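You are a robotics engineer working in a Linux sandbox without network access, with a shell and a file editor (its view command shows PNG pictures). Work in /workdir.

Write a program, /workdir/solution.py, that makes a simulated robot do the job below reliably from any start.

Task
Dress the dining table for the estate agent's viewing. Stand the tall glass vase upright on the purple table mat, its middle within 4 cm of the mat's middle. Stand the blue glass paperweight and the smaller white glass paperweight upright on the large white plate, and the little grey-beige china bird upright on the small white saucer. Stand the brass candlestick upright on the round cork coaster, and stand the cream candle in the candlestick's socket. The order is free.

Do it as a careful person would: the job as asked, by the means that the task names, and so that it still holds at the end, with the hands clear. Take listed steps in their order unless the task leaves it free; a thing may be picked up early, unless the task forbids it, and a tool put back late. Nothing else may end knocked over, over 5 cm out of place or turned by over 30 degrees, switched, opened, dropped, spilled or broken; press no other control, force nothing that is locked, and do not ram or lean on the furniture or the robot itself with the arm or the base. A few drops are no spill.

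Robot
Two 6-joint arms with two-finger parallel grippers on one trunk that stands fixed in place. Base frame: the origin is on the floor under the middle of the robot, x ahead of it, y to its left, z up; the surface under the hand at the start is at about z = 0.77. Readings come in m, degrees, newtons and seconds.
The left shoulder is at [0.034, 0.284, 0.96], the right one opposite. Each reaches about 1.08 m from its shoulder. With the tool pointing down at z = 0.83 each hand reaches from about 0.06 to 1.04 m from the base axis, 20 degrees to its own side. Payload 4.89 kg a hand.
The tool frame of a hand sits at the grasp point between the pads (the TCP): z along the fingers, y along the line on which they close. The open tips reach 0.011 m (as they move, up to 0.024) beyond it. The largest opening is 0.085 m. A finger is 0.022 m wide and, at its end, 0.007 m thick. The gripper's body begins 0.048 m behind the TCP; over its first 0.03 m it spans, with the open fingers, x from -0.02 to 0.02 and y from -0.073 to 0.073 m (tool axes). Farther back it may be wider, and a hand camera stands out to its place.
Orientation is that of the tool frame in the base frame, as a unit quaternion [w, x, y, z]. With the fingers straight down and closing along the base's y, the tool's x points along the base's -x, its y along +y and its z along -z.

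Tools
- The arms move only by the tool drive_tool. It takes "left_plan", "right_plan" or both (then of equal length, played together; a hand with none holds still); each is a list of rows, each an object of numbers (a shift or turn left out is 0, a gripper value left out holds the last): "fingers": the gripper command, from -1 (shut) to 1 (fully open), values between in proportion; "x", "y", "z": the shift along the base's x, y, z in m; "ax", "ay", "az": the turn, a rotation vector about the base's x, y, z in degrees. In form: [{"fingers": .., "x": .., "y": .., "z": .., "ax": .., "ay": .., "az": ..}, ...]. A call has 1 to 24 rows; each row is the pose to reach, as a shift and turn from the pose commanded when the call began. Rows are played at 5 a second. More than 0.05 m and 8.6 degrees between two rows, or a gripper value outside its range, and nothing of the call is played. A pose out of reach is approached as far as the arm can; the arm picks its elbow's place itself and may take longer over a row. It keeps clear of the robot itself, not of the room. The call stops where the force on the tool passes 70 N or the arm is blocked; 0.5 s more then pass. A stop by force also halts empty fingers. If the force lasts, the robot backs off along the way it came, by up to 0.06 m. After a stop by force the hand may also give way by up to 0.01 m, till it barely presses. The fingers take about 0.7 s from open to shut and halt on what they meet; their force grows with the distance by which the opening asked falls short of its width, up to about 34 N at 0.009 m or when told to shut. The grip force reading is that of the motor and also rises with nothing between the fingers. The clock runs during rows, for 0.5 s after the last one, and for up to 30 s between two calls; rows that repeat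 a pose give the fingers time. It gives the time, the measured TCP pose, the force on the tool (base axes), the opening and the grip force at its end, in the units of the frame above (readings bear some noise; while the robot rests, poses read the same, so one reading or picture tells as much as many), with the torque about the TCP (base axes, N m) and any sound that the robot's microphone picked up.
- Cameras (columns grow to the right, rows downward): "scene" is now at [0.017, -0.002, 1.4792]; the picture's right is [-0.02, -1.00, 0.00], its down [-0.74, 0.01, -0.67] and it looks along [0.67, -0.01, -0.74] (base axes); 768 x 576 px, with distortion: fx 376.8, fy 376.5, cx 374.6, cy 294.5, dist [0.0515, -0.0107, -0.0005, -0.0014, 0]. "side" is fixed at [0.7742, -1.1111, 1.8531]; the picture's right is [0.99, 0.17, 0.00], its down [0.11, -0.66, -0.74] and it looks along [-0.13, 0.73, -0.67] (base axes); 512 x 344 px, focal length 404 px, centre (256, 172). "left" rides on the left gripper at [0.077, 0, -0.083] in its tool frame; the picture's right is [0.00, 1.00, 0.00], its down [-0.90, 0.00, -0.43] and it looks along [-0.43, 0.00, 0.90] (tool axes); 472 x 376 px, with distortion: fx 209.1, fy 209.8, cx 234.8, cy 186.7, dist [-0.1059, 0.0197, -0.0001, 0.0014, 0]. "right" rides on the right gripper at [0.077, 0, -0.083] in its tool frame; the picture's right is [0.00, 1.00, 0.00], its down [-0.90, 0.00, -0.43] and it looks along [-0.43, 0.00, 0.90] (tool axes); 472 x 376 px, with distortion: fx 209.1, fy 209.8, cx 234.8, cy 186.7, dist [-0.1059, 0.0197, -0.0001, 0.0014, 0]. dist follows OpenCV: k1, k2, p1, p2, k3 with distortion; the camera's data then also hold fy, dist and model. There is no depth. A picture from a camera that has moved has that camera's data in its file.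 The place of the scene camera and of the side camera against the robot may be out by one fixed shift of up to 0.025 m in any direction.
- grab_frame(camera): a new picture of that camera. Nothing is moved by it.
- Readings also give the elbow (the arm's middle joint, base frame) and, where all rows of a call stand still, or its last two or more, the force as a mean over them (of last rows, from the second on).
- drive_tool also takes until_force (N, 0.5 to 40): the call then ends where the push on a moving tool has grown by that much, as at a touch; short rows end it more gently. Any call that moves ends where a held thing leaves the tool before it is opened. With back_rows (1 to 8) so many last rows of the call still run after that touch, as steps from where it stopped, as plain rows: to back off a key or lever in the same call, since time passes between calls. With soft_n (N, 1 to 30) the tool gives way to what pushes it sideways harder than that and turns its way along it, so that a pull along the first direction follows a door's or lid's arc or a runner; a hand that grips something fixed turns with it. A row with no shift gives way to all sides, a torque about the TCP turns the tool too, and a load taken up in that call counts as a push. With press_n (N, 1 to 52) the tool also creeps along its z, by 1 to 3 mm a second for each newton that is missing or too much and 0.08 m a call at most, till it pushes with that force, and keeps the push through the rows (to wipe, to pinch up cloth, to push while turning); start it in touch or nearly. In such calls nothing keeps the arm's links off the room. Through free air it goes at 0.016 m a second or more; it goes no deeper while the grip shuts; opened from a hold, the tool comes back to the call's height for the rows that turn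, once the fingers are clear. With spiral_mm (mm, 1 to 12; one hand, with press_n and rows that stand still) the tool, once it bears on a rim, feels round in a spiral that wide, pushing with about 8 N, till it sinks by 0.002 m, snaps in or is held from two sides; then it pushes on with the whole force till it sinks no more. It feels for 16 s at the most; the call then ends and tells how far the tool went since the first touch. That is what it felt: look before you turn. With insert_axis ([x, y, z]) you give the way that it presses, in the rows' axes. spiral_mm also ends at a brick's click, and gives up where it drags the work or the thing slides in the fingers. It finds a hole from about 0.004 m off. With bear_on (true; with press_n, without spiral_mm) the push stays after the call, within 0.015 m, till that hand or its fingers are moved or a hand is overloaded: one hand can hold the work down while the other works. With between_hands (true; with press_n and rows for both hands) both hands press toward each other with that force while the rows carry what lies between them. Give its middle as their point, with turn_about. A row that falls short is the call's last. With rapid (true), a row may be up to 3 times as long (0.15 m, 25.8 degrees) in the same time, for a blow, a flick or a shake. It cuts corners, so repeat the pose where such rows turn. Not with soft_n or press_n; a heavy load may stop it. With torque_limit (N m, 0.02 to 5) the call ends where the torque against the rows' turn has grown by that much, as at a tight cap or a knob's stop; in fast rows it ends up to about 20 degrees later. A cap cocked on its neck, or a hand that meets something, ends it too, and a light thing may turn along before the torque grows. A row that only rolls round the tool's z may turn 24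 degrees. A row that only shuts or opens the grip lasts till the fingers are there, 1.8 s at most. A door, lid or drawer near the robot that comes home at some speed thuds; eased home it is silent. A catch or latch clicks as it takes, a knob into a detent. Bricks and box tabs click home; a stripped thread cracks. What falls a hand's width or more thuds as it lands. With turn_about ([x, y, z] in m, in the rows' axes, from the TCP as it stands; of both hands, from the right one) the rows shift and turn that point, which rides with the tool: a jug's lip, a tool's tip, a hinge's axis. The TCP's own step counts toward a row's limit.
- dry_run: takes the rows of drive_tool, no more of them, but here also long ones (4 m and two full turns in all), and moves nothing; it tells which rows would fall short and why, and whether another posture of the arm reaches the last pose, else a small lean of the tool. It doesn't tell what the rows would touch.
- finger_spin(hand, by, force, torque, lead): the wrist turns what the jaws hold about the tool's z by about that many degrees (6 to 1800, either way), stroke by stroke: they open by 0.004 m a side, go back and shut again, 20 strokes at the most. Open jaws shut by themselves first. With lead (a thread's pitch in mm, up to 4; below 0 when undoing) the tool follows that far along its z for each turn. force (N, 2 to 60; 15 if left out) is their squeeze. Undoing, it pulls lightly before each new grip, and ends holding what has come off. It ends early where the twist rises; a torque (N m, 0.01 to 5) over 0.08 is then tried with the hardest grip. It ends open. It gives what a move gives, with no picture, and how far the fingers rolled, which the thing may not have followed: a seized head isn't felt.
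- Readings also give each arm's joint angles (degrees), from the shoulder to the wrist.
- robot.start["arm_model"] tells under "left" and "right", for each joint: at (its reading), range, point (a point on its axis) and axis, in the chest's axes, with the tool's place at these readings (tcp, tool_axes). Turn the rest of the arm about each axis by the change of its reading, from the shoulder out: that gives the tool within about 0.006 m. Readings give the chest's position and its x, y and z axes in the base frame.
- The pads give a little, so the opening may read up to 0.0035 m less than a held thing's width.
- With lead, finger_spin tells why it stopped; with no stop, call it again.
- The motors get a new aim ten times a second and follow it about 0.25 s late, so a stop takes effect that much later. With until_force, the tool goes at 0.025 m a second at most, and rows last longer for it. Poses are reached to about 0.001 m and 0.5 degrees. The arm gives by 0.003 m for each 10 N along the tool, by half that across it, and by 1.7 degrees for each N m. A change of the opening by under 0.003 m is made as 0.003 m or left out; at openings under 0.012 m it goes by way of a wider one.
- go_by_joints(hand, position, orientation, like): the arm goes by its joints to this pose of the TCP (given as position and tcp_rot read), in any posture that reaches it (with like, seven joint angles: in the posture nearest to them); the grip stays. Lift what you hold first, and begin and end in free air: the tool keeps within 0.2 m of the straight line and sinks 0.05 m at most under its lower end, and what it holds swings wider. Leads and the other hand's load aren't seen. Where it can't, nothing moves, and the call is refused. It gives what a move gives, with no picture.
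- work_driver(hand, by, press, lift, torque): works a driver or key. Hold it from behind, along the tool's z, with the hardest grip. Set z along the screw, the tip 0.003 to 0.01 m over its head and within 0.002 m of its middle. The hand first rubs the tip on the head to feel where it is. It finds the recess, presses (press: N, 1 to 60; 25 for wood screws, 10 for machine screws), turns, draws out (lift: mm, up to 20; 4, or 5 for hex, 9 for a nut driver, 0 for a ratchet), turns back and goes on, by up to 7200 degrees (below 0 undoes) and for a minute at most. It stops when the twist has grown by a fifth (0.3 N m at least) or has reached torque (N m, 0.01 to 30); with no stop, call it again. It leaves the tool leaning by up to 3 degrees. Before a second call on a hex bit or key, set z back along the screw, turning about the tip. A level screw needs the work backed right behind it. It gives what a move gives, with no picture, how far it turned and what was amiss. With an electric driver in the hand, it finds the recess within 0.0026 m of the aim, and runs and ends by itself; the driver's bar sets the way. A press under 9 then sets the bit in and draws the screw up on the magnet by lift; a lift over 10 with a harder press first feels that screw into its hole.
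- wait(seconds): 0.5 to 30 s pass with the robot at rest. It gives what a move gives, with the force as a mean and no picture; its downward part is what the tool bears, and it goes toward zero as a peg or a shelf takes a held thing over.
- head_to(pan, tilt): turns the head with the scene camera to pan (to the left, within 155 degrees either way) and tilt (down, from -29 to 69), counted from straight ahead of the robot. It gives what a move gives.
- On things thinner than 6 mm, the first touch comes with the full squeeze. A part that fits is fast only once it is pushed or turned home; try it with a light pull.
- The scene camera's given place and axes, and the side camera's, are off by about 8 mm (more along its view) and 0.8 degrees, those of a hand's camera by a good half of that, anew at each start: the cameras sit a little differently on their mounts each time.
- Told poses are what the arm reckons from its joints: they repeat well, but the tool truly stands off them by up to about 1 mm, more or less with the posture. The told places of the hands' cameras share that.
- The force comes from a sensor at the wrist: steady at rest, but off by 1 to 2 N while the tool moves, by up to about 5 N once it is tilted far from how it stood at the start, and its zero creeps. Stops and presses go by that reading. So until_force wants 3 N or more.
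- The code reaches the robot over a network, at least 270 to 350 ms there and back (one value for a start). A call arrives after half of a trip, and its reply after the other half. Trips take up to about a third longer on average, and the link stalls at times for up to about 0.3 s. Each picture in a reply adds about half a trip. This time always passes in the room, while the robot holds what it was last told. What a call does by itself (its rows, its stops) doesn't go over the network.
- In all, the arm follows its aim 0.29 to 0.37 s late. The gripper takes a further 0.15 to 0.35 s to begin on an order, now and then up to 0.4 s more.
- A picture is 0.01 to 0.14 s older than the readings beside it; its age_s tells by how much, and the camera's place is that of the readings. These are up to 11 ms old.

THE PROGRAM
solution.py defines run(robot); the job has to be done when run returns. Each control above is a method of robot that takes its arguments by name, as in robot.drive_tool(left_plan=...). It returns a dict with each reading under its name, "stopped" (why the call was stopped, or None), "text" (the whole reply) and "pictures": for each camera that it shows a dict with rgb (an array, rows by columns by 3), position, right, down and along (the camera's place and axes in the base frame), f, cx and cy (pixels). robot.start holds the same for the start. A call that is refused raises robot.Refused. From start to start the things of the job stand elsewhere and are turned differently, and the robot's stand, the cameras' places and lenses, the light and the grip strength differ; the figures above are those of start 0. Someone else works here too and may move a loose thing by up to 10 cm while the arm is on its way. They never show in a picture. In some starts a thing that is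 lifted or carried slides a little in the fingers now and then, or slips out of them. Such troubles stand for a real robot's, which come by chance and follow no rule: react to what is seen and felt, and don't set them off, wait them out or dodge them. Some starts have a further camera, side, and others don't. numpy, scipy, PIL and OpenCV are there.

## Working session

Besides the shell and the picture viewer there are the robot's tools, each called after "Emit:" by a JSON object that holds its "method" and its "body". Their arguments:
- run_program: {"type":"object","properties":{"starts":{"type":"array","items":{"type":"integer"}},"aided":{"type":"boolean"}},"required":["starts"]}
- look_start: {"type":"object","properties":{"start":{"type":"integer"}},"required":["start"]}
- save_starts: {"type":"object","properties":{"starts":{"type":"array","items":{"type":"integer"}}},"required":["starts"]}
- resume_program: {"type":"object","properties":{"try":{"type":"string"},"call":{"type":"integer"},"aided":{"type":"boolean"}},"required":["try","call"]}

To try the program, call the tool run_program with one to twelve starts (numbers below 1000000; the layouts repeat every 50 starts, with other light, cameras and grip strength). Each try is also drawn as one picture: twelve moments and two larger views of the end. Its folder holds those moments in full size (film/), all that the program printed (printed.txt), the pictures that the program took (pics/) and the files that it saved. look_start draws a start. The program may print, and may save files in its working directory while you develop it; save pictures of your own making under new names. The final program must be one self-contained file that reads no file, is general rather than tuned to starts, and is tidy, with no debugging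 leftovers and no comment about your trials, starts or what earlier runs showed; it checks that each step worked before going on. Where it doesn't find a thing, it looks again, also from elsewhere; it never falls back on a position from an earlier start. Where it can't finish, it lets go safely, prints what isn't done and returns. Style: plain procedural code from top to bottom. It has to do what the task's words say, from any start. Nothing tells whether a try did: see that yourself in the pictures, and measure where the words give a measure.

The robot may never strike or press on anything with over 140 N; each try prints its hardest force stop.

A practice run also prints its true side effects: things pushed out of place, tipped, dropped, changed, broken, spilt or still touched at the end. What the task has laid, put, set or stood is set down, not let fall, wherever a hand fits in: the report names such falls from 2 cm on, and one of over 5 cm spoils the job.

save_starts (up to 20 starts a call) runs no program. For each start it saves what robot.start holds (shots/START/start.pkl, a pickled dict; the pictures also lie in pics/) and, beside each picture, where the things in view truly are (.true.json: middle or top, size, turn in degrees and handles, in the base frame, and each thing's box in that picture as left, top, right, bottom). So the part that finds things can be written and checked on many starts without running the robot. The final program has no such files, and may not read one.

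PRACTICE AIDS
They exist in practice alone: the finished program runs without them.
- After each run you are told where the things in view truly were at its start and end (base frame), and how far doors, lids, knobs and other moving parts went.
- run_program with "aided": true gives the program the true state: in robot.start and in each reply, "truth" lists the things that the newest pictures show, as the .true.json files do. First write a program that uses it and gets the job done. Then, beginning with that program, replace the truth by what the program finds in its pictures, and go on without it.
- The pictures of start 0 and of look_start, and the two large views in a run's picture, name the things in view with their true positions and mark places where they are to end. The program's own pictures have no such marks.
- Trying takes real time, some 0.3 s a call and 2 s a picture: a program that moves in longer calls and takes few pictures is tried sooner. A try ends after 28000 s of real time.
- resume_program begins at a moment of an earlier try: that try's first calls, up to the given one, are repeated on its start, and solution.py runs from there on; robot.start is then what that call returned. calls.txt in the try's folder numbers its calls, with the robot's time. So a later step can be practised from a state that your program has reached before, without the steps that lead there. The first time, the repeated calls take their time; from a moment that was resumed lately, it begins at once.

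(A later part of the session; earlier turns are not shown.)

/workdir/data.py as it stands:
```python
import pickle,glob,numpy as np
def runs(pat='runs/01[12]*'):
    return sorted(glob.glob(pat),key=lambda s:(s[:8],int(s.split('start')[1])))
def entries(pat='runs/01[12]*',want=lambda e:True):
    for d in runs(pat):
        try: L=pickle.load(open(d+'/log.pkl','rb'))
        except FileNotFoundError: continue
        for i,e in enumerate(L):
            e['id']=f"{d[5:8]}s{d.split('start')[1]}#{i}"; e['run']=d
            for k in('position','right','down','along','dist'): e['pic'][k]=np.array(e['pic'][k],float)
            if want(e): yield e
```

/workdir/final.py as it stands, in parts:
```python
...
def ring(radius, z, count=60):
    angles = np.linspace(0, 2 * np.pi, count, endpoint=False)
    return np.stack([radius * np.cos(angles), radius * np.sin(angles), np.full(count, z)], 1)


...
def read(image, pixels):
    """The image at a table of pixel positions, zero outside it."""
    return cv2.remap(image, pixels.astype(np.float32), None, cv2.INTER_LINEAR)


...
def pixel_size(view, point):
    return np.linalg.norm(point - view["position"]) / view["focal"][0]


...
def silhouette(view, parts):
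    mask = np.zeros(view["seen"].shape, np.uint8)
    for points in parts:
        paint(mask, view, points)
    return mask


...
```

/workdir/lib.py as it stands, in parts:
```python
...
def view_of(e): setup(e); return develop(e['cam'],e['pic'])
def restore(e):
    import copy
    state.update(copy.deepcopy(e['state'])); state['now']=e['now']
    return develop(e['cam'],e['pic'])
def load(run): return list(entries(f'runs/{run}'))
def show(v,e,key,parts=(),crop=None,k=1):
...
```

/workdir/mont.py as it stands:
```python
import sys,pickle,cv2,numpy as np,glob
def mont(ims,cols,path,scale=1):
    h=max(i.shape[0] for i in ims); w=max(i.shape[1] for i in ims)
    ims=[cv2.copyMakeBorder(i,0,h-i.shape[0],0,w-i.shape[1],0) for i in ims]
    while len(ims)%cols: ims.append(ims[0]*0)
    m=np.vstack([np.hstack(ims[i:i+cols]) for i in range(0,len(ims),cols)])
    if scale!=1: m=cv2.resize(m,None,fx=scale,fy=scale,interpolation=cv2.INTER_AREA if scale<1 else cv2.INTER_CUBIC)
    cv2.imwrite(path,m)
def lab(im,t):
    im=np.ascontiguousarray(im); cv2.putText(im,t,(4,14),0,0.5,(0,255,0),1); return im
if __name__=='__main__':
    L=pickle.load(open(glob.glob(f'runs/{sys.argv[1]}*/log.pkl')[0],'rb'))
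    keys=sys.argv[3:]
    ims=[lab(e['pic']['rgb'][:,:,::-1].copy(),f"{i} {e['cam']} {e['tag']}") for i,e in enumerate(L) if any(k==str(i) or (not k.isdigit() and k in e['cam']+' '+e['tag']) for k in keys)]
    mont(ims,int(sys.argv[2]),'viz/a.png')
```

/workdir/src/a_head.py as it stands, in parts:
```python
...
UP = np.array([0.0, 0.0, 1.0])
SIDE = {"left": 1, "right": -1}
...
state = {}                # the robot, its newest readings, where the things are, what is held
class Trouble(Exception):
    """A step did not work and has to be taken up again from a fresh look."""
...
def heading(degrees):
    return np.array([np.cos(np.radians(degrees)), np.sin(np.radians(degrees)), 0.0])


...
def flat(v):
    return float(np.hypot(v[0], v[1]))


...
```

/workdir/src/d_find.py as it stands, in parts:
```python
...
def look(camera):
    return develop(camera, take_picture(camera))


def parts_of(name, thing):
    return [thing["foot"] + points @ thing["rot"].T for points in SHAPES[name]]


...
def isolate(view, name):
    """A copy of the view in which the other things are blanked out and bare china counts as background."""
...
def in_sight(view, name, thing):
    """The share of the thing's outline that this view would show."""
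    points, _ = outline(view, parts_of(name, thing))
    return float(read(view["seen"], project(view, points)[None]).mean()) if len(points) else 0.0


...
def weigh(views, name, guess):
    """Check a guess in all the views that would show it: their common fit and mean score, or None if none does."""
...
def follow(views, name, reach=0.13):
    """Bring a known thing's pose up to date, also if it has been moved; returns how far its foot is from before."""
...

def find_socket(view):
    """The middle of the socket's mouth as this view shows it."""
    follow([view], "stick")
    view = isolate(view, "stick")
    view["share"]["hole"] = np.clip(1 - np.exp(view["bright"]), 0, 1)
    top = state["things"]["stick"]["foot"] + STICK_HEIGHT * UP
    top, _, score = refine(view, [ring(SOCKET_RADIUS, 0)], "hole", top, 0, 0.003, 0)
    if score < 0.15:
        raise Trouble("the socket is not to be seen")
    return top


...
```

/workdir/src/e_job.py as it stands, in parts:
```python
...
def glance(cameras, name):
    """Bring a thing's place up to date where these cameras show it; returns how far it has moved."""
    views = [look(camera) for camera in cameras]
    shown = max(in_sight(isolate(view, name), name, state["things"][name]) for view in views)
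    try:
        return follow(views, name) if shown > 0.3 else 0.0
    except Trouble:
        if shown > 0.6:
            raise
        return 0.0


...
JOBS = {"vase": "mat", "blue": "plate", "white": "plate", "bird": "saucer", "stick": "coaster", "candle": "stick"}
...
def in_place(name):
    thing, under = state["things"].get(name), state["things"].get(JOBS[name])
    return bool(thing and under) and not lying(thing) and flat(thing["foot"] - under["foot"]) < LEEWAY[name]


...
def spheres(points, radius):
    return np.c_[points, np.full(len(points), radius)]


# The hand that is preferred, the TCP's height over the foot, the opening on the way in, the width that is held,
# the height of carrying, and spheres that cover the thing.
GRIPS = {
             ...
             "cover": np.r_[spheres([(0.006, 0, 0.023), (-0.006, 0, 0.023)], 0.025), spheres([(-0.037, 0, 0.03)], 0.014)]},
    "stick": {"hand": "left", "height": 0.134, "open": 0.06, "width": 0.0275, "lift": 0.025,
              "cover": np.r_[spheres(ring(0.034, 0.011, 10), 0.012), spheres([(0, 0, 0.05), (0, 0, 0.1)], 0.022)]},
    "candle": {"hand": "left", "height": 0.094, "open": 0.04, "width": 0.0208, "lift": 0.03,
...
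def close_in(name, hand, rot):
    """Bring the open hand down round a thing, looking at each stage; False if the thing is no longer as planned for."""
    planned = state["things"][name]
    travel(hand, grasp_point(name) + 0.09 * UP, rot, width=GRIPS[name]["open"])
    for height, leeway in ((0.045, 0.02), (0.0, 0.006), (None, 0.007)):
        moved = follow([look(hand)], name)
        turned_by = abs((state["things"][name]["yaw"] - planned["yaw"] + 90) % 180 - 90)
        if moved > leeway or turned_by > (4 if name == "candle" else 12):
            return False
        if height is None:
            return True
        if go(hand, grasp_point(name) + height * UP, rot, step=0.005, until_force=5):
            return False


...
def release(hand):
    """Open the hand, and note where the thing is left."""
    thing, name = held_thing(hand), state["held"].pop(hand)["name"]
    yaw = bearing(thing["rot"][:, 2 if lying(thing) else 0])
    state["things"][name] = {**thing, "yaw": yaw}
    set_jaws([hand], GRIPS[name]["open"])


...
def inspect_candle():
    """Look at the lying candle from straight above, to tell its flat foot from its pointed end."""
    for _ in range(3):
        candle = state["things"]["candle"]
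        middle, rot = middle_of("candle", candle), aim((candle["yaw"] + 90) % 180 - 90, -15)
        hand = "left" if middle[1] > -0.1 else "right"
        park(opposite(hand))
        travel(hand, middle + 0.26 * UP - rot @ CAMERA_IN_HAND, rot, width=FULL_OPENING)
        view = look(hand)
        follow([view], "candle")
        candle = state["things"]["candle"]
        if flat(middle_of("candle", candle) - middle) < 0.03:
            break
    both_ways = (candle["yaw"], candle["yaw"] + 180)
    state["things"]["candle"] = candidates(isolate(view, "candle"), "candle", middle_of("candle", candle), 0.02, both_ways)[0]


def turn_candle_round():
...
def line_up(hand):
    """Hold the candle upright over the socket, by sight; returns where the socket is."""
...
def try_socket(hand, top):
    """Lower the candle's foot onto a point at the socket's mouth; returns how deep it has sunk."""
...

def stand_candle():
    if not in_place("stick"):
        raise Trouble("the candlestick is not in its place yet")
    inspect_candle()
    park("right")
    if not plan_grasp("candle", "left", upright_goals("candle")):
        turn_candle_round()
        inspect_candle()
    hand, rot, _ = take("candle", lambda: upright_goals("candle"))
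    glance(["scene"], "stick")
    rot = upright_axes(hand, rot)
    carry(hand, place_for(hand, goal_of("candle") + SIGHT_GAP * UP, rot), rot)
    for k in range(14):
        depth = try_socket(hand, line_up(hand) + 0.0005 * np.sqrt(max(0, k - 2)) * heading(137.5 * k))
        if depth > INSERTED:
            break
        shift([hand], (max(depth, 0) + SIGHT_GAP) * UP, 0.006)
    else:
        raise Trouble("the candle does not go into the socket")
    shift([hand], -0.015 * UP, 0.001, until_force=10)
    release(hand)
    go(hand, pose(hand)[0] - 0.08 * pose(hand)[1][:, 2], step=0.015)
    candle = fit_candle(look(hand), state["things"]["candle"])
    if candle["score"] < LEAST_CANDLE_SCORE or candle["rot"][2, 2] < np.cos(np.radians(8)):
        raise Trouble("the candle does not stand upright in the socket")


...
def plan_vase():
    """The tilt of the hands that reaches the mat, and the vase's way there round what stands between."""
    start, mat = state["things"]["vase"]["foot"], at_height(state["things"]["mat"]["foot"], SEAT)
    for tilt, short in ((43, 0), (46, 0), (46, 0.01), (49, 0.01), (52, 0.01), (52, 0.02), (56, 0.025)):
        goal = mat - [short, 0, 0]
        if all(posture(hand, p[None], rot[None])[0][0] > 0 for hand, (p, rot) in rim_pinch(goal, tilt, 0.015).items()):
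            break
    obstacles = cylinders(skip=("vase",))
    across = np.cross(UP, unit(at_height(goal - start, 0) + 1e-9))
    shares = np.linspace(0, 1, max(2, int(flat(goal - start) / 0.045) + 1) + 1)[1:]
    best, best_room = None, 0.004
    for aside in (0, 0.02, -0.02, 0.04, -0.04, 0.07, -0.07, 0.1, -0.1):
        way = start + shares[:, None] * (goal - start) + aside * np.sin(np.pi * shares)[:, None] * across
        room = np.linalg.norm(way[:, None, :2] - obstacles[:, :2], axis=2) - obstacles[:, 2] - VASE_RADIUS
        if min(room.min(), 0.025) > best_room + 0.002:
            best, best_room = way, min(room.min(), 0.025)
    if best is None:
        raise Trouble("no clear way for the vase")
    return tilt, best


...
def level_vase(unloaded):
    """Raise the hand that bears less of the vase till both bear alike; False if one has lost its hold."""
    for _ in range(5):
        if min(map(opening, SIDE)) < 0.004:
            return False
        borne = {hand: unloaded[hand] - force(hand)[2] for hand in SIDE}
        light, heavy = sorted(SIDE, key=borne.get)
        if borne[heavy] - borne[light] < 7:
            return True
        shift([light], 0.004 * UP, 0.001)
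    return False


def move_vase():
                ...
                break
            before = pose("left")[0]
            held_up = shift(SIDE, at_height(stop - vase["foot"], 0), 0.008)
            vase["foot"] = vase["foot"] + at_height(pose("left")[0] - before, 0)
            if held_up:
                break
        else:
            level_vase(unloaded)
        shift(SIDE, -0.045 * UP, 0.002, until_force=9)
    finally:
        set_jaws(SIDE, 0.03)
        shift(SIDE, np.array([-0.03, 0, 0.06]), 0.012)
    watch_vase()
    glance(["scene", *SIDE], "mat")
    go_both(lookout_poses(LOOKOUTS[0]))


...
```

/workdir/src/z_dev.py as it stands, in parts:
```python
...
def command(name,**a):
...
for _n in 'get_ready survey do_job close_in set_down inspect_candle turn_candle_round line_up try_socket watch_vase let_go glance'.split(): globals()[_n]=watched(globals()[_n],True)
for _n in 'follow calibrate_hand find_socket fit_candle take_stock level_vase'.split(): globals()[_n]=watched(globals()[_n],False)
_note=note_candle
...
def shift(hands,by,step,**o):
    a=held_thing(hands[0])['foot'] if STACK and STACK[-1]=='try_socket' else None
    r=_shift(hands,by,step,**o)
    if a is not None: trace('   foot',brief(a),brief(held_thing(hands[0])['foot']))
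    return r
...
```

```bash
cd /workdir && for s in 11 20 17; do echo == $s; awk '/>> do_job:vase$/{f=1} />> do_job:blue$/{f=0} f' runs/014_start$s/trace.txt | grep -v "pic \|>>" | cut -c1-250 | head -60; done
```

```text
== 11
39.6 l9 [0.6038, 0.0338, 1.2102] F[1.3, 1.6, -0.8] w0.0853 r9 [0.6039, -0.165, 1.2093] F[-0.6, -0.4, -1.3] w0.0853 
   = follow vase 0.0047 <[0.6985, -0.0686, 0.77] y0 s0.69 ax[0.0, 0.0, 1.0]>
   = follow mat 0.0018 <[0.8899, 0.0148, 0.77] y1 s0.87 ax[0.0, 0.0, 1.0]>
   = glance mat 0.0018 
44.2 l5 [0.7062, -0.0122, 1.1589] F[1.2, 2.5, 0.0] w0.0299 r5 [0.7055, -0.1244, 1.1594] F[-0.6, -1.7, -1.7] w0.0303 
   = follow vase 0.0010 <[0.6994, -0.0691, 0.77] y0 s0.64 ax[0.0, 0.0, 1.0]>
48.6 l13 [0.7076, -0.0133, 1.0991] F[1.2, 2.8, 0.5] w0.0299 r13 [0.7077, -0.1254, 1.0992] F[-0.6, -1.2, -2.0] w0.0303 
50.3 l1 [0.7079, -0.0141, 1.0995] F[3.2, -1.2, 0.3] w0.0088 r1 [0.7074, -0.1245, 1.0995] F[0.0, 2.9, -1.2] w0.0092 
52.6 l7 [0.7086, -0.0128, 1.1246] F[5.2, 1.4, -20.6] w0.0092 r7 [0.7064, -0.1247, 1.1287] F[-4.4, -0.3, 0.4] w0.0085  vase[0.703, -0.054, 0.958] y-3 t6 f0.782
54.3 r4 [0.7069, -0.1246, 1.1312] F[-5.5, 0.0, -1.4] w0.0085  vase[0.704, -0.056, 0.96] y-3 t5 f0.784
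56.0 r4 [0.7069, -0.1244, 1.1343] F[-5.1, 0.4, -3.6] w0.0085  vase[0.704, -0.058, 0.962] y-3 t5 f0.786
57.7 r4 [0.707, -0.1248, 1.1368] F[-4.0, 1.5, -5.0] w0.0085  vase[0.704, -0.061, 0.963] y-3 t4 f0.789
59.4 r4 [0.7072, -0.1249, 1.1401] F[-4.4, 1.1, -7.9] w0.0085  vase[0.705, -0.063, 0.966] y-3 t4 f0.791
   = level_vase True 
61.5 l6 [0.745, 0.0033, 1.1294] F[4.3, 0.5, -11.5] w0.0085 r6 [0.744, -0.1082, 1.1397] F[-3.5, 0.9, -7.1] w0.0085  vase[0.742, -0.047, 0.965] y-3 t4 f0.791
   = level_vase True 
63.6 l6 [0.7843, 0.021, 1.1296] F[3.4, 1.6, -11.4] w0.0085 r6 [0.7838, -0.0905, 1.1401] F[-4.1, -0.6, -7.6] w0.0085  vase[0.782, -0.03, 0.966] y-3 t4 f0.791
   = level_vase True 
65.7 l6 [0.8221, 0.0365, 1.1299] F[4.6, 1.2, -10.8] w0.0085 r6 [0.8218, -0.0751, 1.1404] F[-3.7, 0.1, -7.3] w0.0085  vase[0.82, -0.015, 0.966] y-2 t4 f0.791
   = level_vase True 
67.8 l6 [0.8603, 0.0531, 1.1298] F[4.5, 1.1, -10.3] w0.0085 r6 [0.86, -0.0581, 1.1405] F[-4.6, 0.2, -8.9] w0.0085  vase[0.859, 0.002, 0.966] y-2 t4 f0.791
   = level_vase True 
69.9 l6 [0.8985, 0.0713, 1.1296] F[3.4, 1.3, -10.7] w0.0085 r6 [0.8982, -0.0402, 1.1402] F[-3.6, -0.3, -8.7] w0.0085  vase[0.897, 0.02, 0.965] y-2 t4 f0.791
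   = level_vase True 
73.3 l23 [0.8985, 0.0711, 1.1129] F[3.2, 2.1, -12.8] w0.0082 r23 [0.898, -0.0403, 1.1235] F[-2.5, -1.2, -1.5] w0.0085 row 13 (left hand): the force on the tool changed vase[0.898, 0.02, 0.949] y-2 t4 f0.774
75.5 l1 [0.8985, 0.0709, 1.1131] F[1.2, 2.6, -0.3] w0.0299 r1 [0.8983, -0.0405, 1.1235] F[-1.0, -1.7, -1.6] w0.0299  vase[0.911, 0.017, 0.945] y-12 t0 f0.776
77.6 l6 [0.8683, 0.0711, 1.172] F[1.2, 2.5, -0.6] w0.0299 r6 [0.8689, -0.041, 1.183] F[-0.5, -0.8, -3.0] w0.0299 
79.9 l4 [0.7902, 0.1146, 1.2108] F[1.1, 1.3, -0.7] w0.0853 r4 [0.7894, -0.083, 1.2103] F[-0.1, 0.0, -1.6] w0.0853 
   = follow vase 0.0219 <[0.9115, 0.0183, 0.776] y0 s0.54 ax[0.0, 0.0, 1.0]>
   = follow mat 0.0014 <[0.8896, 0.0134, 0.77] y0 s0.92 ax[0.0, 0.0, 1.0]>
   = glance mat 0.0014 
85.3 l10 [0.5006, 0.3598, 1.1994] F[0.1, 0.4, -0.3] w0.0853 r10 [0.5008, -0.3597, 1.2] F[0.1, -0.8, -0.4] w0.0853 
== 20
40.6 l9 [0.6509, 0.054, 1.2101] F[-0.5, -0.6, 0.4] w0.0851 r9 [0.6517, -0.1427, 1.2102] F[0.8, -0.8, 0.4] w0.0851 
   = follow vase 0.0029 <[0.7477, -0.0457, 0.77] y0 s0.71 ax[0.0, 0.0, 1.0]>
   = follow mat 0.0112 <[0.9458, 0.0144, 0.77] y1 s0.83 ax[0.0, 0.0, 1.0]>
   = glance mat 0.0112 
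46.2 l4 [0.7558, 0.0107, 1.1588] F[-0.7, -0.1, 1.1] w0.0295 r4 [0.7554, -0.1026, 1.1585] F[0.3, -1.7, 0.0] w0.0301 
   = follow vase 0.0027 <[0.7493, -0.0436, 0.77] y0 s0.66 ax[0.0, 0.0, 1.0]>
50.8 l12 [0.7573, 0.0129, 1.099] F[-0.7, -0.5, 1.2] w0.0295 r12 [0.7573, -0.0997, 1.0991] F[0.3, -1.6, 0.1] w0.0301 
52.7 l1 [0.757, 0.0114, 1.0999] F[-0.5, -5.4, 2.4] w0.0092 r1 [0.7579, -0.0991, 1.0996] F[2.9, 2.0, 1.3] w0.0101 
55.3 l7 [0.7572, 0.0121, 1.1259] F[-2.9, -2.4, -8.0] w0.0079 r7 [0.7578, -0.099, 1.1256] F[2.5, 1.3, -8.9] w0.0085  vase[0.751, -0.043, 0.964] y171 t2 f0.793
   = level_vase True 
57.4 l5 [0.7949, 0.022, 1.1265] F[-2.5, -2.9, -8.5] w0.0079 r5 [0.7956, -0.0893, 1.1261] F[2.5, 1.4, -7.8] w0.0085  vase[0.789, -0.033, 0.965] y171 t2 f0.794
   = level_vase True 
59.6 l6 [0.8346, 0.034, 1.1263] F[-2.9, -2.7, -8.1] w0.0079 r6 [0.8354, -0.0771, 1.1261] F[2.0, 0.5, -8.1] w0.0079  vase[0.829, -0.021, 0.965] y171 t2 f0.793
   = level_vase True 
61.8 l6 [0.8752, 0.046, 1.1262] F[-4.0, -2.3, -8.4] w0.0079 r6 [0.8757, -0.0651, 1.1259] F[3.0, 0.7, -8.2] w0.0079  vase[0.87, -0.009, 0.964] y171 t2 f0.793
   = level_vase True 
64.0 l6 [0.9142, 0.058, 1.1261] F[-3.6, -2.1, -8.0] w0.0079 r6 [0.9146, -0.0531, 1.1261] F[3.0, 0.1, -8.6] w0.0079  vase[0.909, 0.003, 0.964] y171 t2 f0.793
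   = level_vase True 
66.3 l6 [0.9532, 0.0702, 1.126] F[-3.1, -3.2, -7.2] w0.0079 r6 [0.9537, -0.0412, 1.1258] F[2.8, 1.2, -9.4] w0.0079  vase[0.948, 0.015, 0.964] y171 t2 f0.793
   = level_vase True 
69.9 l23 [0.953, 0.0706, 1.109] F[-2.1, -1.6, -2.9] w0.0079 r23 [0.9537, -0.0409, 1.1084] F[1.9, 0.6, -6.1] w0.0079 row 14 (left hand): the force on the tool changed vase[0.949, 0.016, 0.947] y171 t2 f0.775
72.1 l1 [0.9527, 0.0705, 1.1093] F[-0.9, 0.1, 1.1] w0.0295 r1 [0.9533, -0.0411, 1.1085] F[0.8, -1.7, 0.1] w0.0301  vase[0.956, 0.016, 0.945] y170 t0 f0.776
74.4 l6 [0.9233, 0.0711, 1.1689] F[-0.5, 0.1, 0.7] w0.0295 r6 [0.9233, -0.0411, 1.1683] F[1.0, -1.5, -0.4] w0.0301 
76.9 l4 [0.8465, 0.1128, 1.2098] F[-0.3, -0.4, 0.0] w0.0851 r4 [0.8465, -0.0846, 1.2103] F[0.0, -0.5, -0.2] w0.0851 
   = follow vase 0.0098 <[0.9551, 0.0153, 0.776] y0 s0.60 ax[0.0, 0.0, 1.0]>
   = follow mat 0.0079 <[0.9385, 0.0115, 0.77] y-1 s0.91 ax[0.0, 0.0, 1.0]>
   = glance mat 0.0079 
83.4 l12 [0.4996, 0.3604, 1.1995] F[0.2, -0.2, 0.0] w0.0851 r12 [0.4994, -0.3599, 1.1997] F[0.3, -1.0, 0.0] w0.0851 
== 17
36.4 l8 [0.649, 0.0964, 1.2101] F[0.3, -1.4, -0.3] w0.0851 r8 [0.6492, -0.1023, 1.21] F[-1.4, -1.2, -0.5] w0.0851 
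   = follow vase 0.0012 <[0.7474, -0.004, 0.77] y0 s0.72 ax[0.0, 0.0, 1.0]>
   = follow mat 0.0035 <[0.9386, 0.0103, 0.77] y180 s0.86 ax[0.0, 0.0, 1.0]>
   = glance mat 0.0035 
41.3 l4 [0.755, 0.0529, 1.1594] F[0.1, -3.1, 0.0] w0.0304 r4 [0.7546, -0.06, 1.1594] F[-1.7, -1.3, -1.6] w0.0297 
   = follow vase 0.0014 <[0.7484, -0.005, 0.77] y0 s0.64 ax[0.0, 0.0, 1.0]>
45.8 l13 [0.7565, 0.0507, 1.0986] F[-0.7, -2.9, 0.2] w0.0304 r13 [0.7563, -0.0607, 1.0989] F[-1.5, -1.0, -0.5] w0.0297 
47.5 l1 [0.7564, 0.0499, 1.099] F[1.1, -7.8, 0.6] w0.0088 r1 [0.7569, -0.06, 1.0991] F[-0.6, 1.8, -0.3] w0.0088  vase[0.744, -0.005, 0.939] y1 t0 f0.77
49.8 l7 [0.7584, 0.0514, 1.1211] F[1.2, -0.6, -17.3] w0.0099 r7 [0.757, -0.0614, 1.1266] F[-2.5, -3.6, -2.2] w0.0079  vase[0.761, 0.013, 0.953] y2 t9 f0.773
51.5 r4 [0.7573, -0.0617, 1.1289] F[-2.7, -4.6, -3.2] w0.0079  vase[0.761, 0.012, 0.955] y2 t8 f0.775
53.1 r4 [0.7572, -0.0618, 1.1321] F[-2.1, -4.3, -5.0] w0.0079  vase[0.762, 0.009, 0.957] y2 t8 f0.778
54.8 r4 [0.7571, -0.0616, 1.1351] F[-1.7, -4.5, -6.6] w0.0079  vase[0.763, 0.006, 0.958] y2 t7 f0.78
56.5 r4 [0.7569, -0.0615, 1.1384] F[-0.6, -3.8, -7.9] w0.0079  vase[0.763, 0.002, 0.96] y2 t7 f0.783
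   = level_vase True 
58.4 l5 [0.7943, 0.0558, 1.1245] F[-1.8, 0.8, -15.6] w0.0097 r5 [0.7945, -0.0584, 1.1426] F[-0.2, -5.6, -1.5] w0.0044  vase[0.8, 0.014, 0.957] y2 t8 f0.778
60.0 r4 [0.7951, -0.0586, 1.1452] F[0.1, -4.8, -4.4] w0.004  vase[0.8, 0.01, 0.958] y3 t7 f0.78
61.7 r4 [0.7953, -0.0586, 1.1487] F[0.6, -3.8, -6.0] w0.004  vase[0.8, 0.007, 0.96] y3 t7 f0.783
63.4 r4 [0.7952, -0.0584, 1.1515] F[1.1, -4.0, -6.9] w0.004  vase[0.8, 0.003, 0.962] y3 t6 f0.786
   = level_vase True 
65.7 l5 [0.8333, 0.0559, 1.1263] F[0.0, -2.9, -17.2] w0.0099 r5 [0.833, -0.0557, 1.1538] F[-1.2, -1.2, -1.3] w0.0 row 5 (right hand): the held thing left the tool; vase[0.838, 0.015, 0.957] y3 t8 f0.777
68.0 l23 [0.8321, 0.0573, 1.12] F[-0.1, -3.0, -12.4] w0.0099 r23 [0.833, -0.0556, 1.1445] F[-1.5, -1.7, -1.5] w0.0 row 7 (left hand): the force on the tool changed  vase[0.837, 0.017, 0.951] y2 t8 f0.771
70.1 l1 [0.8325, 0.0581, 1.1226] F[0.3, -0.8, 0.4] w0.0304 r1 [0.832, -0.0555, 1.1444] F[-1.5, -1.8, -1.2] w0.0299  vase[0.84, 0.023, 0.949] y13 t5 f0.774
72.1 l6 [0.8023, 0.0557, 1.1803] F[0.1, -3.6, -0.3] w0.0299 r6 [0.8019, -0.0561, 1.2042] F[-1.0, -1.8, -1.8] w0.0299  vase[0.819, 0.037, 0.945] y17 t8 f0.768
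73.8 l4 [0.7256, 0.0996, 1.2098] F[0.4, -2.0, -0.1] w0.0851 r4 [0.7263, -0.0985, 1.21] F[-1.2, -0.5, -1.0] w0.0847  vase[0.841, 0.037, 0.945] y16 t0 f0.776
   = follow vase 0.0408 <[0.8412, 0.0379, 0.776] y0 s0.67 ax[0.0, 0.0, 1.0]>
   = follow mat 0.0001 <[0.9387, 0.0103, 0.77] y180 s0.87 ax[0.0, 0.0, 1.0]>
   = glance mat 0.0001 
80.1 l9 [0.5007, 0.3604, 1.2002] F[0.6, -1.0, -0.3] w0.0851 r9 [0.5006, -0.3602, 1.2003] F[-0.9, -0.1, -0.4] w0.0847 
83.8 l10 [0.7415, 0.1368, 1.21] F[1.2, -1.7, 0.1] w0.0851 r10 [0.7413, -0.0603, 1.2107] F[-0.7, -0.6, -1.1] w0.0847 
   = follow vase 0.0001 <[0.8412, 0.0378, 0.776] y0 s0.74 ax[0.0, 0.0, 1.0]>
   = follow mat 0.0002 <[0.9389, 0.0102, 0.77] y180 s0.87 ax[0.0, 0.0, 1.0]>
   = glance mat 0.0002 
89.6 l4 [0.8495, 0.0938, 1.165] F[-0.8, -3.0, 0.2] w0.0299 r4 [0.8491, -0.0179, 1.1643] F[-1.8, -1.7, -1.1] w0.0299 
   = follow vase 0.0019 <[0.8421, 0.0362, 0.776] y0 s0.62 ax[0.0, 0.0, 1.0]>
93.8 l12 [0.8503, 0.092, 1.1048] F[-0.5, -2.9, 0.4] w0.0299 r12 [0.85, -0.0196, 1.1053] F[-2.1, -1.7, -0.7] w0.0299 
95.5 l1 [0.8498, 0.0921, 1.1051] F[-1.9, -3.9, 0.8] w0.0097 r1 [0.8501, -0.0191, 1.1058] F[-0.4, 1.0, 1.0] w0.0103 
97.8 l7 [0.8502, 0.0918, 1.1305] F[-2.4, -4.9, -9.4] w0.0088 r7 [0.8513, -0.0201, 1.1309] F[0.6, -0.1, -10.3] w0.0088  vase[0.844, 0.038, 0.969] y17 t1 f0.799
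   = level_vase True 
99.7 l5 [0.8816, 0.0846, 1.1319] F[-3.6, -4.1, -9.1] w0.0092 r5 [0.8821, -0.0274, 1.1317] F[0.5, -0.8, -9.1] w0.0088  vase[0.875, 0.031, 0.971] y17 t1 f0.8
   = level_vase True 
101.6 l5 [0.9141, 0.0751, 1.1312] F[-3.7, -4.0, -9.1] w0.0088 r5 [0.9151, -0.0369, 1.131] F[0.4, -0.6, -9.6] w0.0088  vase[0.908, 0.021, 0.97] y17 t1 f0.799
   = level_vase True 
103.5 l5 [0.9472, 0.0656, 1.1316] F[-4.2, -3.7, -9.3] w0.0088 r5 [0.9483, -0.0464, 1.1314] F[1.2, -0.5, -9.5] w0.0088  vase[0.942, 0.012, 0.97] y17 t2 f0.799
   = level_vase True 
105.6 l23 [0.9486, 0.0666, 1.1214] F[1.9, -2.8, -11.3] w0.0084 r23 [0.9476, -0.0463, 1.1242] F[-3.6, -2.2, -7.5] w0.0079 row 7 (right hand): the force on the tool changed vase[0.942, 0.013, 0.96] y15 t2 f0.788
107.1 l1 [0.9476, 0.0655, 1.1238] F[-0.3, -3.0, 0.3] w0.0299 r1 [0.9476, -0.0464, 1.1243] F[-1.6, -1.8, -1.7] w0.0297  vase[0.948, 0.011, 0.945] y13 t0 f0.776
109.2 l6 [0.9172, 0.0657, 1.1821] F[0.1, -3.7, -0.3] w0.0299 r6 [0.9172, -0.0467, 1.1836] F[-1.1, -1.7, -1.2] w0.0297 
111.5 l4 [0.8397, 0.1086, 1.211] F[0.3, -2.5, 0.0] w0.0851 r4 [0.8401, -0.0891, 1.2109] F[-1.5, -0.3, -0.7] w0.0851 
   = follow vase 0.0094 <[0.9484, 0.0112, 0.776] y0 s0.71 ax[0.0, 0.0, 1.0]>
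   = follow mat 0.0004 <[0.9386, 0.0104, 0.77] y180 s0.94 ax[0.0, 0.0, 1.0]>
   = glance mat 0.0004 
117.2 l11 [0.5006, 0.3607, 1.1986] F[0.3, -1.4, -0.6] w0.0851 r11 [0.4998, -0.3595, 1.1993] F[-0.7, -0.4, -1.1] w0.0851 
```

```bash
cd /workdir && cat > t14.py <<'E'
from lib import *
import glob
ims=[]
for d in sorted(glob.glob('runs/014_start*')):
    L=load(d[5:])
    e=[e for e in L if e['tag']=='do_job:stick'][-1]
    v=restore(e); follow([v],'stick'); st=state['things']['stick']
    a,b=show(v,e,'cork',crop=st['foot']+.03*UP,k=3)
    ims+=[cv2.resize(x,None,fx=.55,fy=.55,interpolation=cv2.INTER_AREA) for x in(a,b)]
    out=silhouette(v,[st['foot']+ring(.058,0)])>0
    inner=cv2.dilate(silhouette(v,parts_of('stick',st)),np.ones((3,3)))>0
    m=out&~inner&(v['seen']>0)
    px=pixel_size(v,st['foot'])
    print(d,m.sum(),round(float(v['share']['cork'][m].sum()*px*px*1e6)),'mm2',round(float(v['share']['cork'][m].mean()),3))
mont(ims,6,'viz/a.png')
E
python3 t14.py
```

```text
runs/014_start11 1342 77 mm2 0.027
runs/014_start12 1370 139 mm2 0.047
runs/014_start14 1156 2 mm2 0.001
runs/014_start16 1295 256 mm2 0.087
runs/014_start17 1386 162 mm2 0.055
runs/014_start19 1411 106 mm2 0.036
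runs/014_start20 1341 181 mm2 0.062
runs/014_start21 1353 121 mm2 0.041
runs/014_start22 1337 98 mm2 0.034
runs/014_start3 1385 205 mm2 0.069
runs/014_start5 1402 293 mm2 0.099
runs/014_start8 1250 164 mm2 0.056
```

View /workdir/viz/a.png

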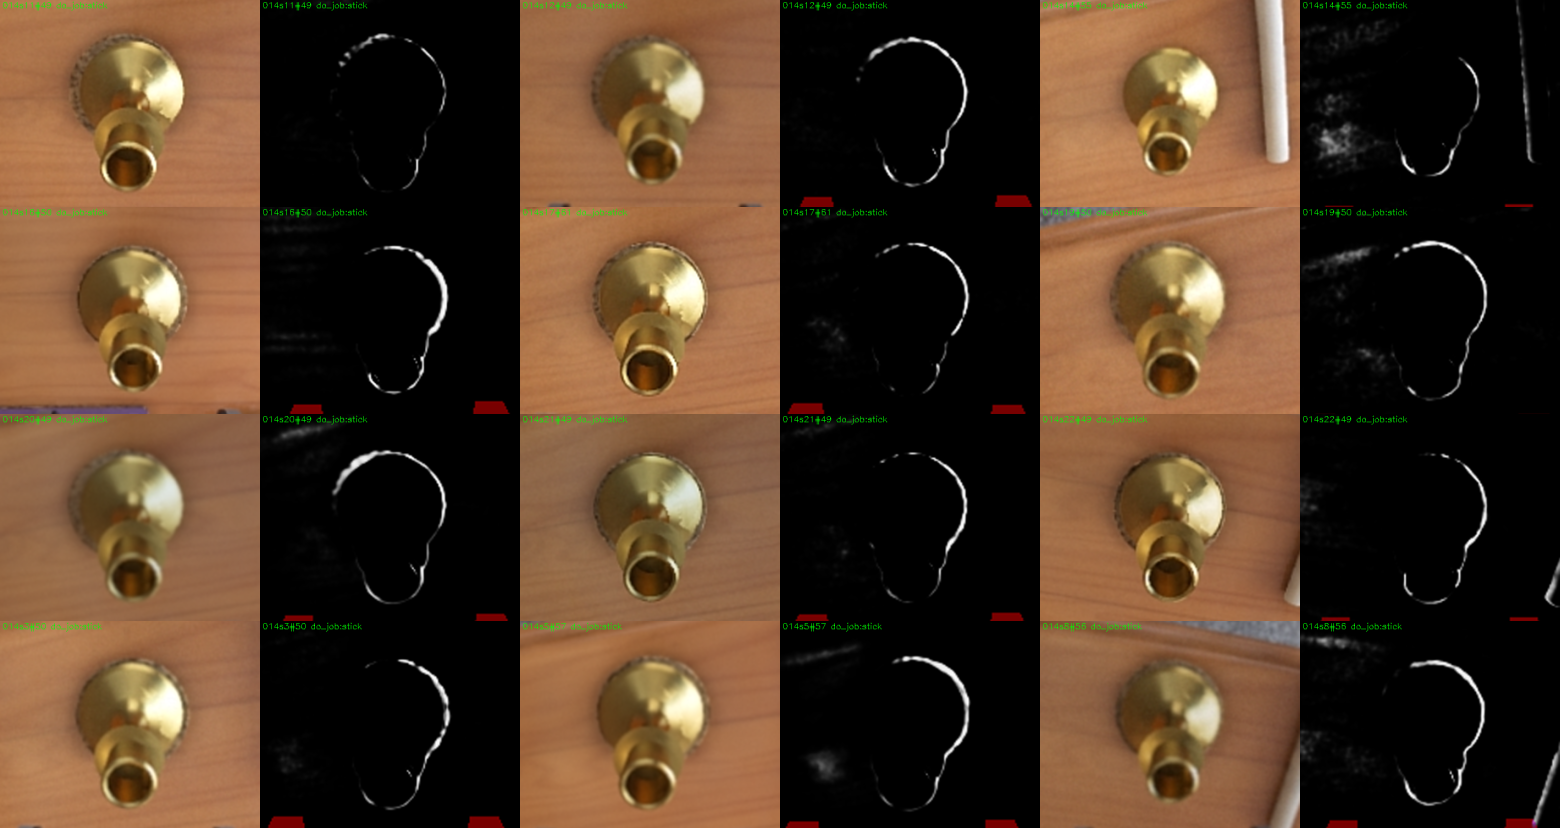

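```bash
cd /workdir && cat > t15.py <<'E'
from lib import *
import glob,sys
for d in sorted(glob.glob(sys.argv[1])):
    L=load(d[5:]); out=[]
    for i,e in enumerate(L):
        for n in ('blue','white','bird','stick'):
            if e['tag']==f'do_job:{n}/glance' and e['cam']!='scene':
                s=JOBS[n]; vs=[restore(e),view_of(L[i+1])]
                iv=[isolate(v,s) for v in vs]; sh=[in_sight(v,s,state['things'][s]) for v in iv]
                w=weigh(iv,s,state['things'][s])
                out.append(f"{s[:2]} {sh[0]:.2f},{sh[1]:.2f} "+(f"s{w['score']:.2f} e{flat(w['foot']-e['truth'][s]['centre'])*1000:.0f}" if w else 'None'))
    print(d[5:],' | '.join(out))
E
python3 t15.py 'runs/014_*'
```

```text
014_start11 pl 0.38,0.77 s0.79 e2 | pl 0.62,0.76 s0.98 e1 | sa 0.79,0.67 s0.99 e1 | co 0.38,0.47 s0.13 e5
014_start12 pl 0.45,0.77 s0.90 e2 | pl 0.73,0.73 s0.99 e1 | sa 0.80,0.74 s0.99 e2 | co 0.31,0.49 s0.04 e5
014_start14 pl 0.44,0.76 s0.89 e3 | pl 0.65,0.76 s0.99 e2 | sa 0.82,0.75 s0.99 e1 | co 0.39,0.51 s0.01 e229
014_start16 pl 0.37,0.77 s0.68 e4 | pl 0.66,0.72 s0.96 e2 | sa 0.80,0.70 s0.99 e0 | co 0.38,0.48 s0.20 e2
014_start17 pl 0.39,0.77 s0.80 e1 | pl 0.71,0.74 s0.98 e1 | sa 0.82,0.72 s0.99 e0 | co 0.35,0.46 s0.04 e3
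014_start19 pl 0.40,0.77 s0.73 e1 | pl 0.65,0.73 s0.96 e2 | sa 0.79,0.71 s0.99 e0 | co 0.34,0.44 s0.08 e5
014_start20 pl 0.32,0.77 s0.84 e3 | pl 0.71,0.74 s0.98 e2 | sa 0.82,0.74 s0.99 e1 | co 0.38,0.45 s0.21 e3
014_start21 pl 0.42,0.77 s0.78 e2 | pl 0.63,0.75 s0.97 e1 | sa 0.79,0.74 s0.99 e0 | co 0.38,0.47 s0.15 e3
014_start22 pl 0.35,0.76 s0.73 e4 | pl 0.63,0.74 s0.99 e2 | sa 0.78,0.53 s0.99 e1 | co 0.35,0.50 s0.01 e6
014_start3 pl 0.30,0.77 s0.60 e0 | pl 0.73,0.73 s0.95 e1 | sa 0.80,0.53 s0.99 e1 | co 0.37,0.47 s0.14 e2
014_start5 pl 0.41,0.76 s0.79 e2 | pl 0.64,0.74 s0.99 e2 | sa 0.83,0.72 s0.99 e0 | co 0.37,0.44 s0.23 e2
014_start8 pl 0.42,0.76 s0.88 e2 | pl 0.66,0.76 s0.97 e2 | sa 0.80,0.47 s0.98 e1 | co 0.39,0.45 s0.25 e2
```

```bash
cd /workdir && python3 - <<'E'
import re
p='src/e_job.py'; s=open(p).read()
def rep(a,b):
    global s
    assert s.count(a)==1,(a,s.count(a)); s=s.replace(a,b)
rep('''        return follow(views, name) if shown > 0.3 else 0.0
''','''        return follow(views, name)
''')
rep('''"width": 0.0275, "lift": 0.025,
              "cover": np.r_[spheres(ring(0.034, 0.011, 10), 0.012), spheres([(0, 0, 0.05), (0, 0, 0.1)], 0.022)]},''',
'''"width": 0.0275, "lift": 0.04,
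              "cover": np.r_[spheres(ring(0.034, -0.004, 10), 0.012), spheres([(0, 0, 0.04), (0, 0, 0.1)], 0.03)]},''')
rep('''# the height of carrying, and spheres that cover the thing.''','''# the height of carrying, and spheres that cover the thing (the candlestick also as low as it may slide).''')
rep('''    follow([look(hand)], name)


# ---------------------------------------------------------------- the candle
''','''    view = look(hand)
    follow([view], name)
    if name == "stick" and not cork_shows(view):
        del state["things"]["coaster"]
        raise Trouble("no coaster shows under the candlestick")


# ---------------------------------------------------------------- the candle
''')
rep('''def stand_candle():
    if not in_place("stick"):
        raise Trouble("the candlestick is not in its place yet")
    inspect_candle()
''','''def check_stick():
    if "coaster" in state["things"] and not in_place("stick"):
        raise Trouble("the candlestick has to be stood on the coaster first")


def stand_candle():
    check_stick()
    inspect_candle()
''')
rep('''    for k in range(14):
        depth = try_socket(hand, line_up(hand) + 0.0005 * np.sqrt(max(0, k - 2)) * heading(137.5 * k))
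''','''    for k in range(20):
        top = line_up(hand)
        check_stick()
        depth = try_socket(hand, top + 0.0005 * np.sqrt(max(0, k - 1)) * heading(137.5 * k))
''')
rep('''    shift([hand], -0.015 * UP, 0.001, until_force=10)
    release(hand)
''','''    push = min(25.0, 0.8 * state["now"][hand + "_gripper_force"])
    command("drive_tool", **{hand + "_plan": [{"z": 0.0}] * 12}, press_n=push, insert_axis=[0, 0, -1])
    release(hand)
''')
rep('''((43, 0), (46, 0), (46, 0.01), (49, 0.01), (52, 0.01), (52, 0.02), (56, 0.025))''','''((43, 0.007), (46, 0.007), (46, 0.015), (49, 0.015), (52, 0.015), (52, 0.025), (56, 0.03))''')
rep('''    """The tilt of the hands that reaches the mat, and the vase's way there round what stands between."""
''','''    """The tilt of the hands that reaches the mat, and the rim's way there; the foot hangs a little ahead of the rim."""
''')
rep("if min(map(opening, SIDE)) < 0.004:","if min(map(opening, SIDE)) < 0.006:")
rep("False if one has lost its hold.","False if one is losing its hold.")
rep('''        shift(SIDE, -0.045 * UP, 0.002, until_force=9)
''','''        for _ in range(2):
            shift(SIDE, -0.045 * UP, 0.002, until_force=9)
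''')
open(p,'w').write(s)
p='src/d_find.py'; s=open(p).read()
rep('''def find_socket(view):''','''def cork_shows(view):
    """Whether the coaster's edge shows round the candlestick's foot."""
    stick = state["things"]["stick"]
    brass = cv2.dilate(silhouette(view, parts_of("stick", stick)), np.ones((3, 3)))
    around = silhouette(view, [stick["foot"] + ring(0.058, 0)]) > brass
    return view["share"]["cork"][around].mean() > 0.006


def find_socket(view):''')
open(p,'w').write(s)
p='src/z_dev.py'; s=open(p).read()
rep("'follow calibrate_hand","'cork_shows follow calibrate_hand")
open(p,'w').write(s)
E
cat build.sh; ./build.sh
```

```text
#!/bin/bash
cd /workdir/src; cat a_head.py b_arm.py c_vision.py d_find.py e_job.py > ../final.py
if [ "$1" = final ]; then cp ../final.py ../solution.py; else cat ../final.py z_dev.py > ../solution.py; fi
python3 -m py_compile ../solution.py && wc -l ../final.py
1382 ../final.py
```

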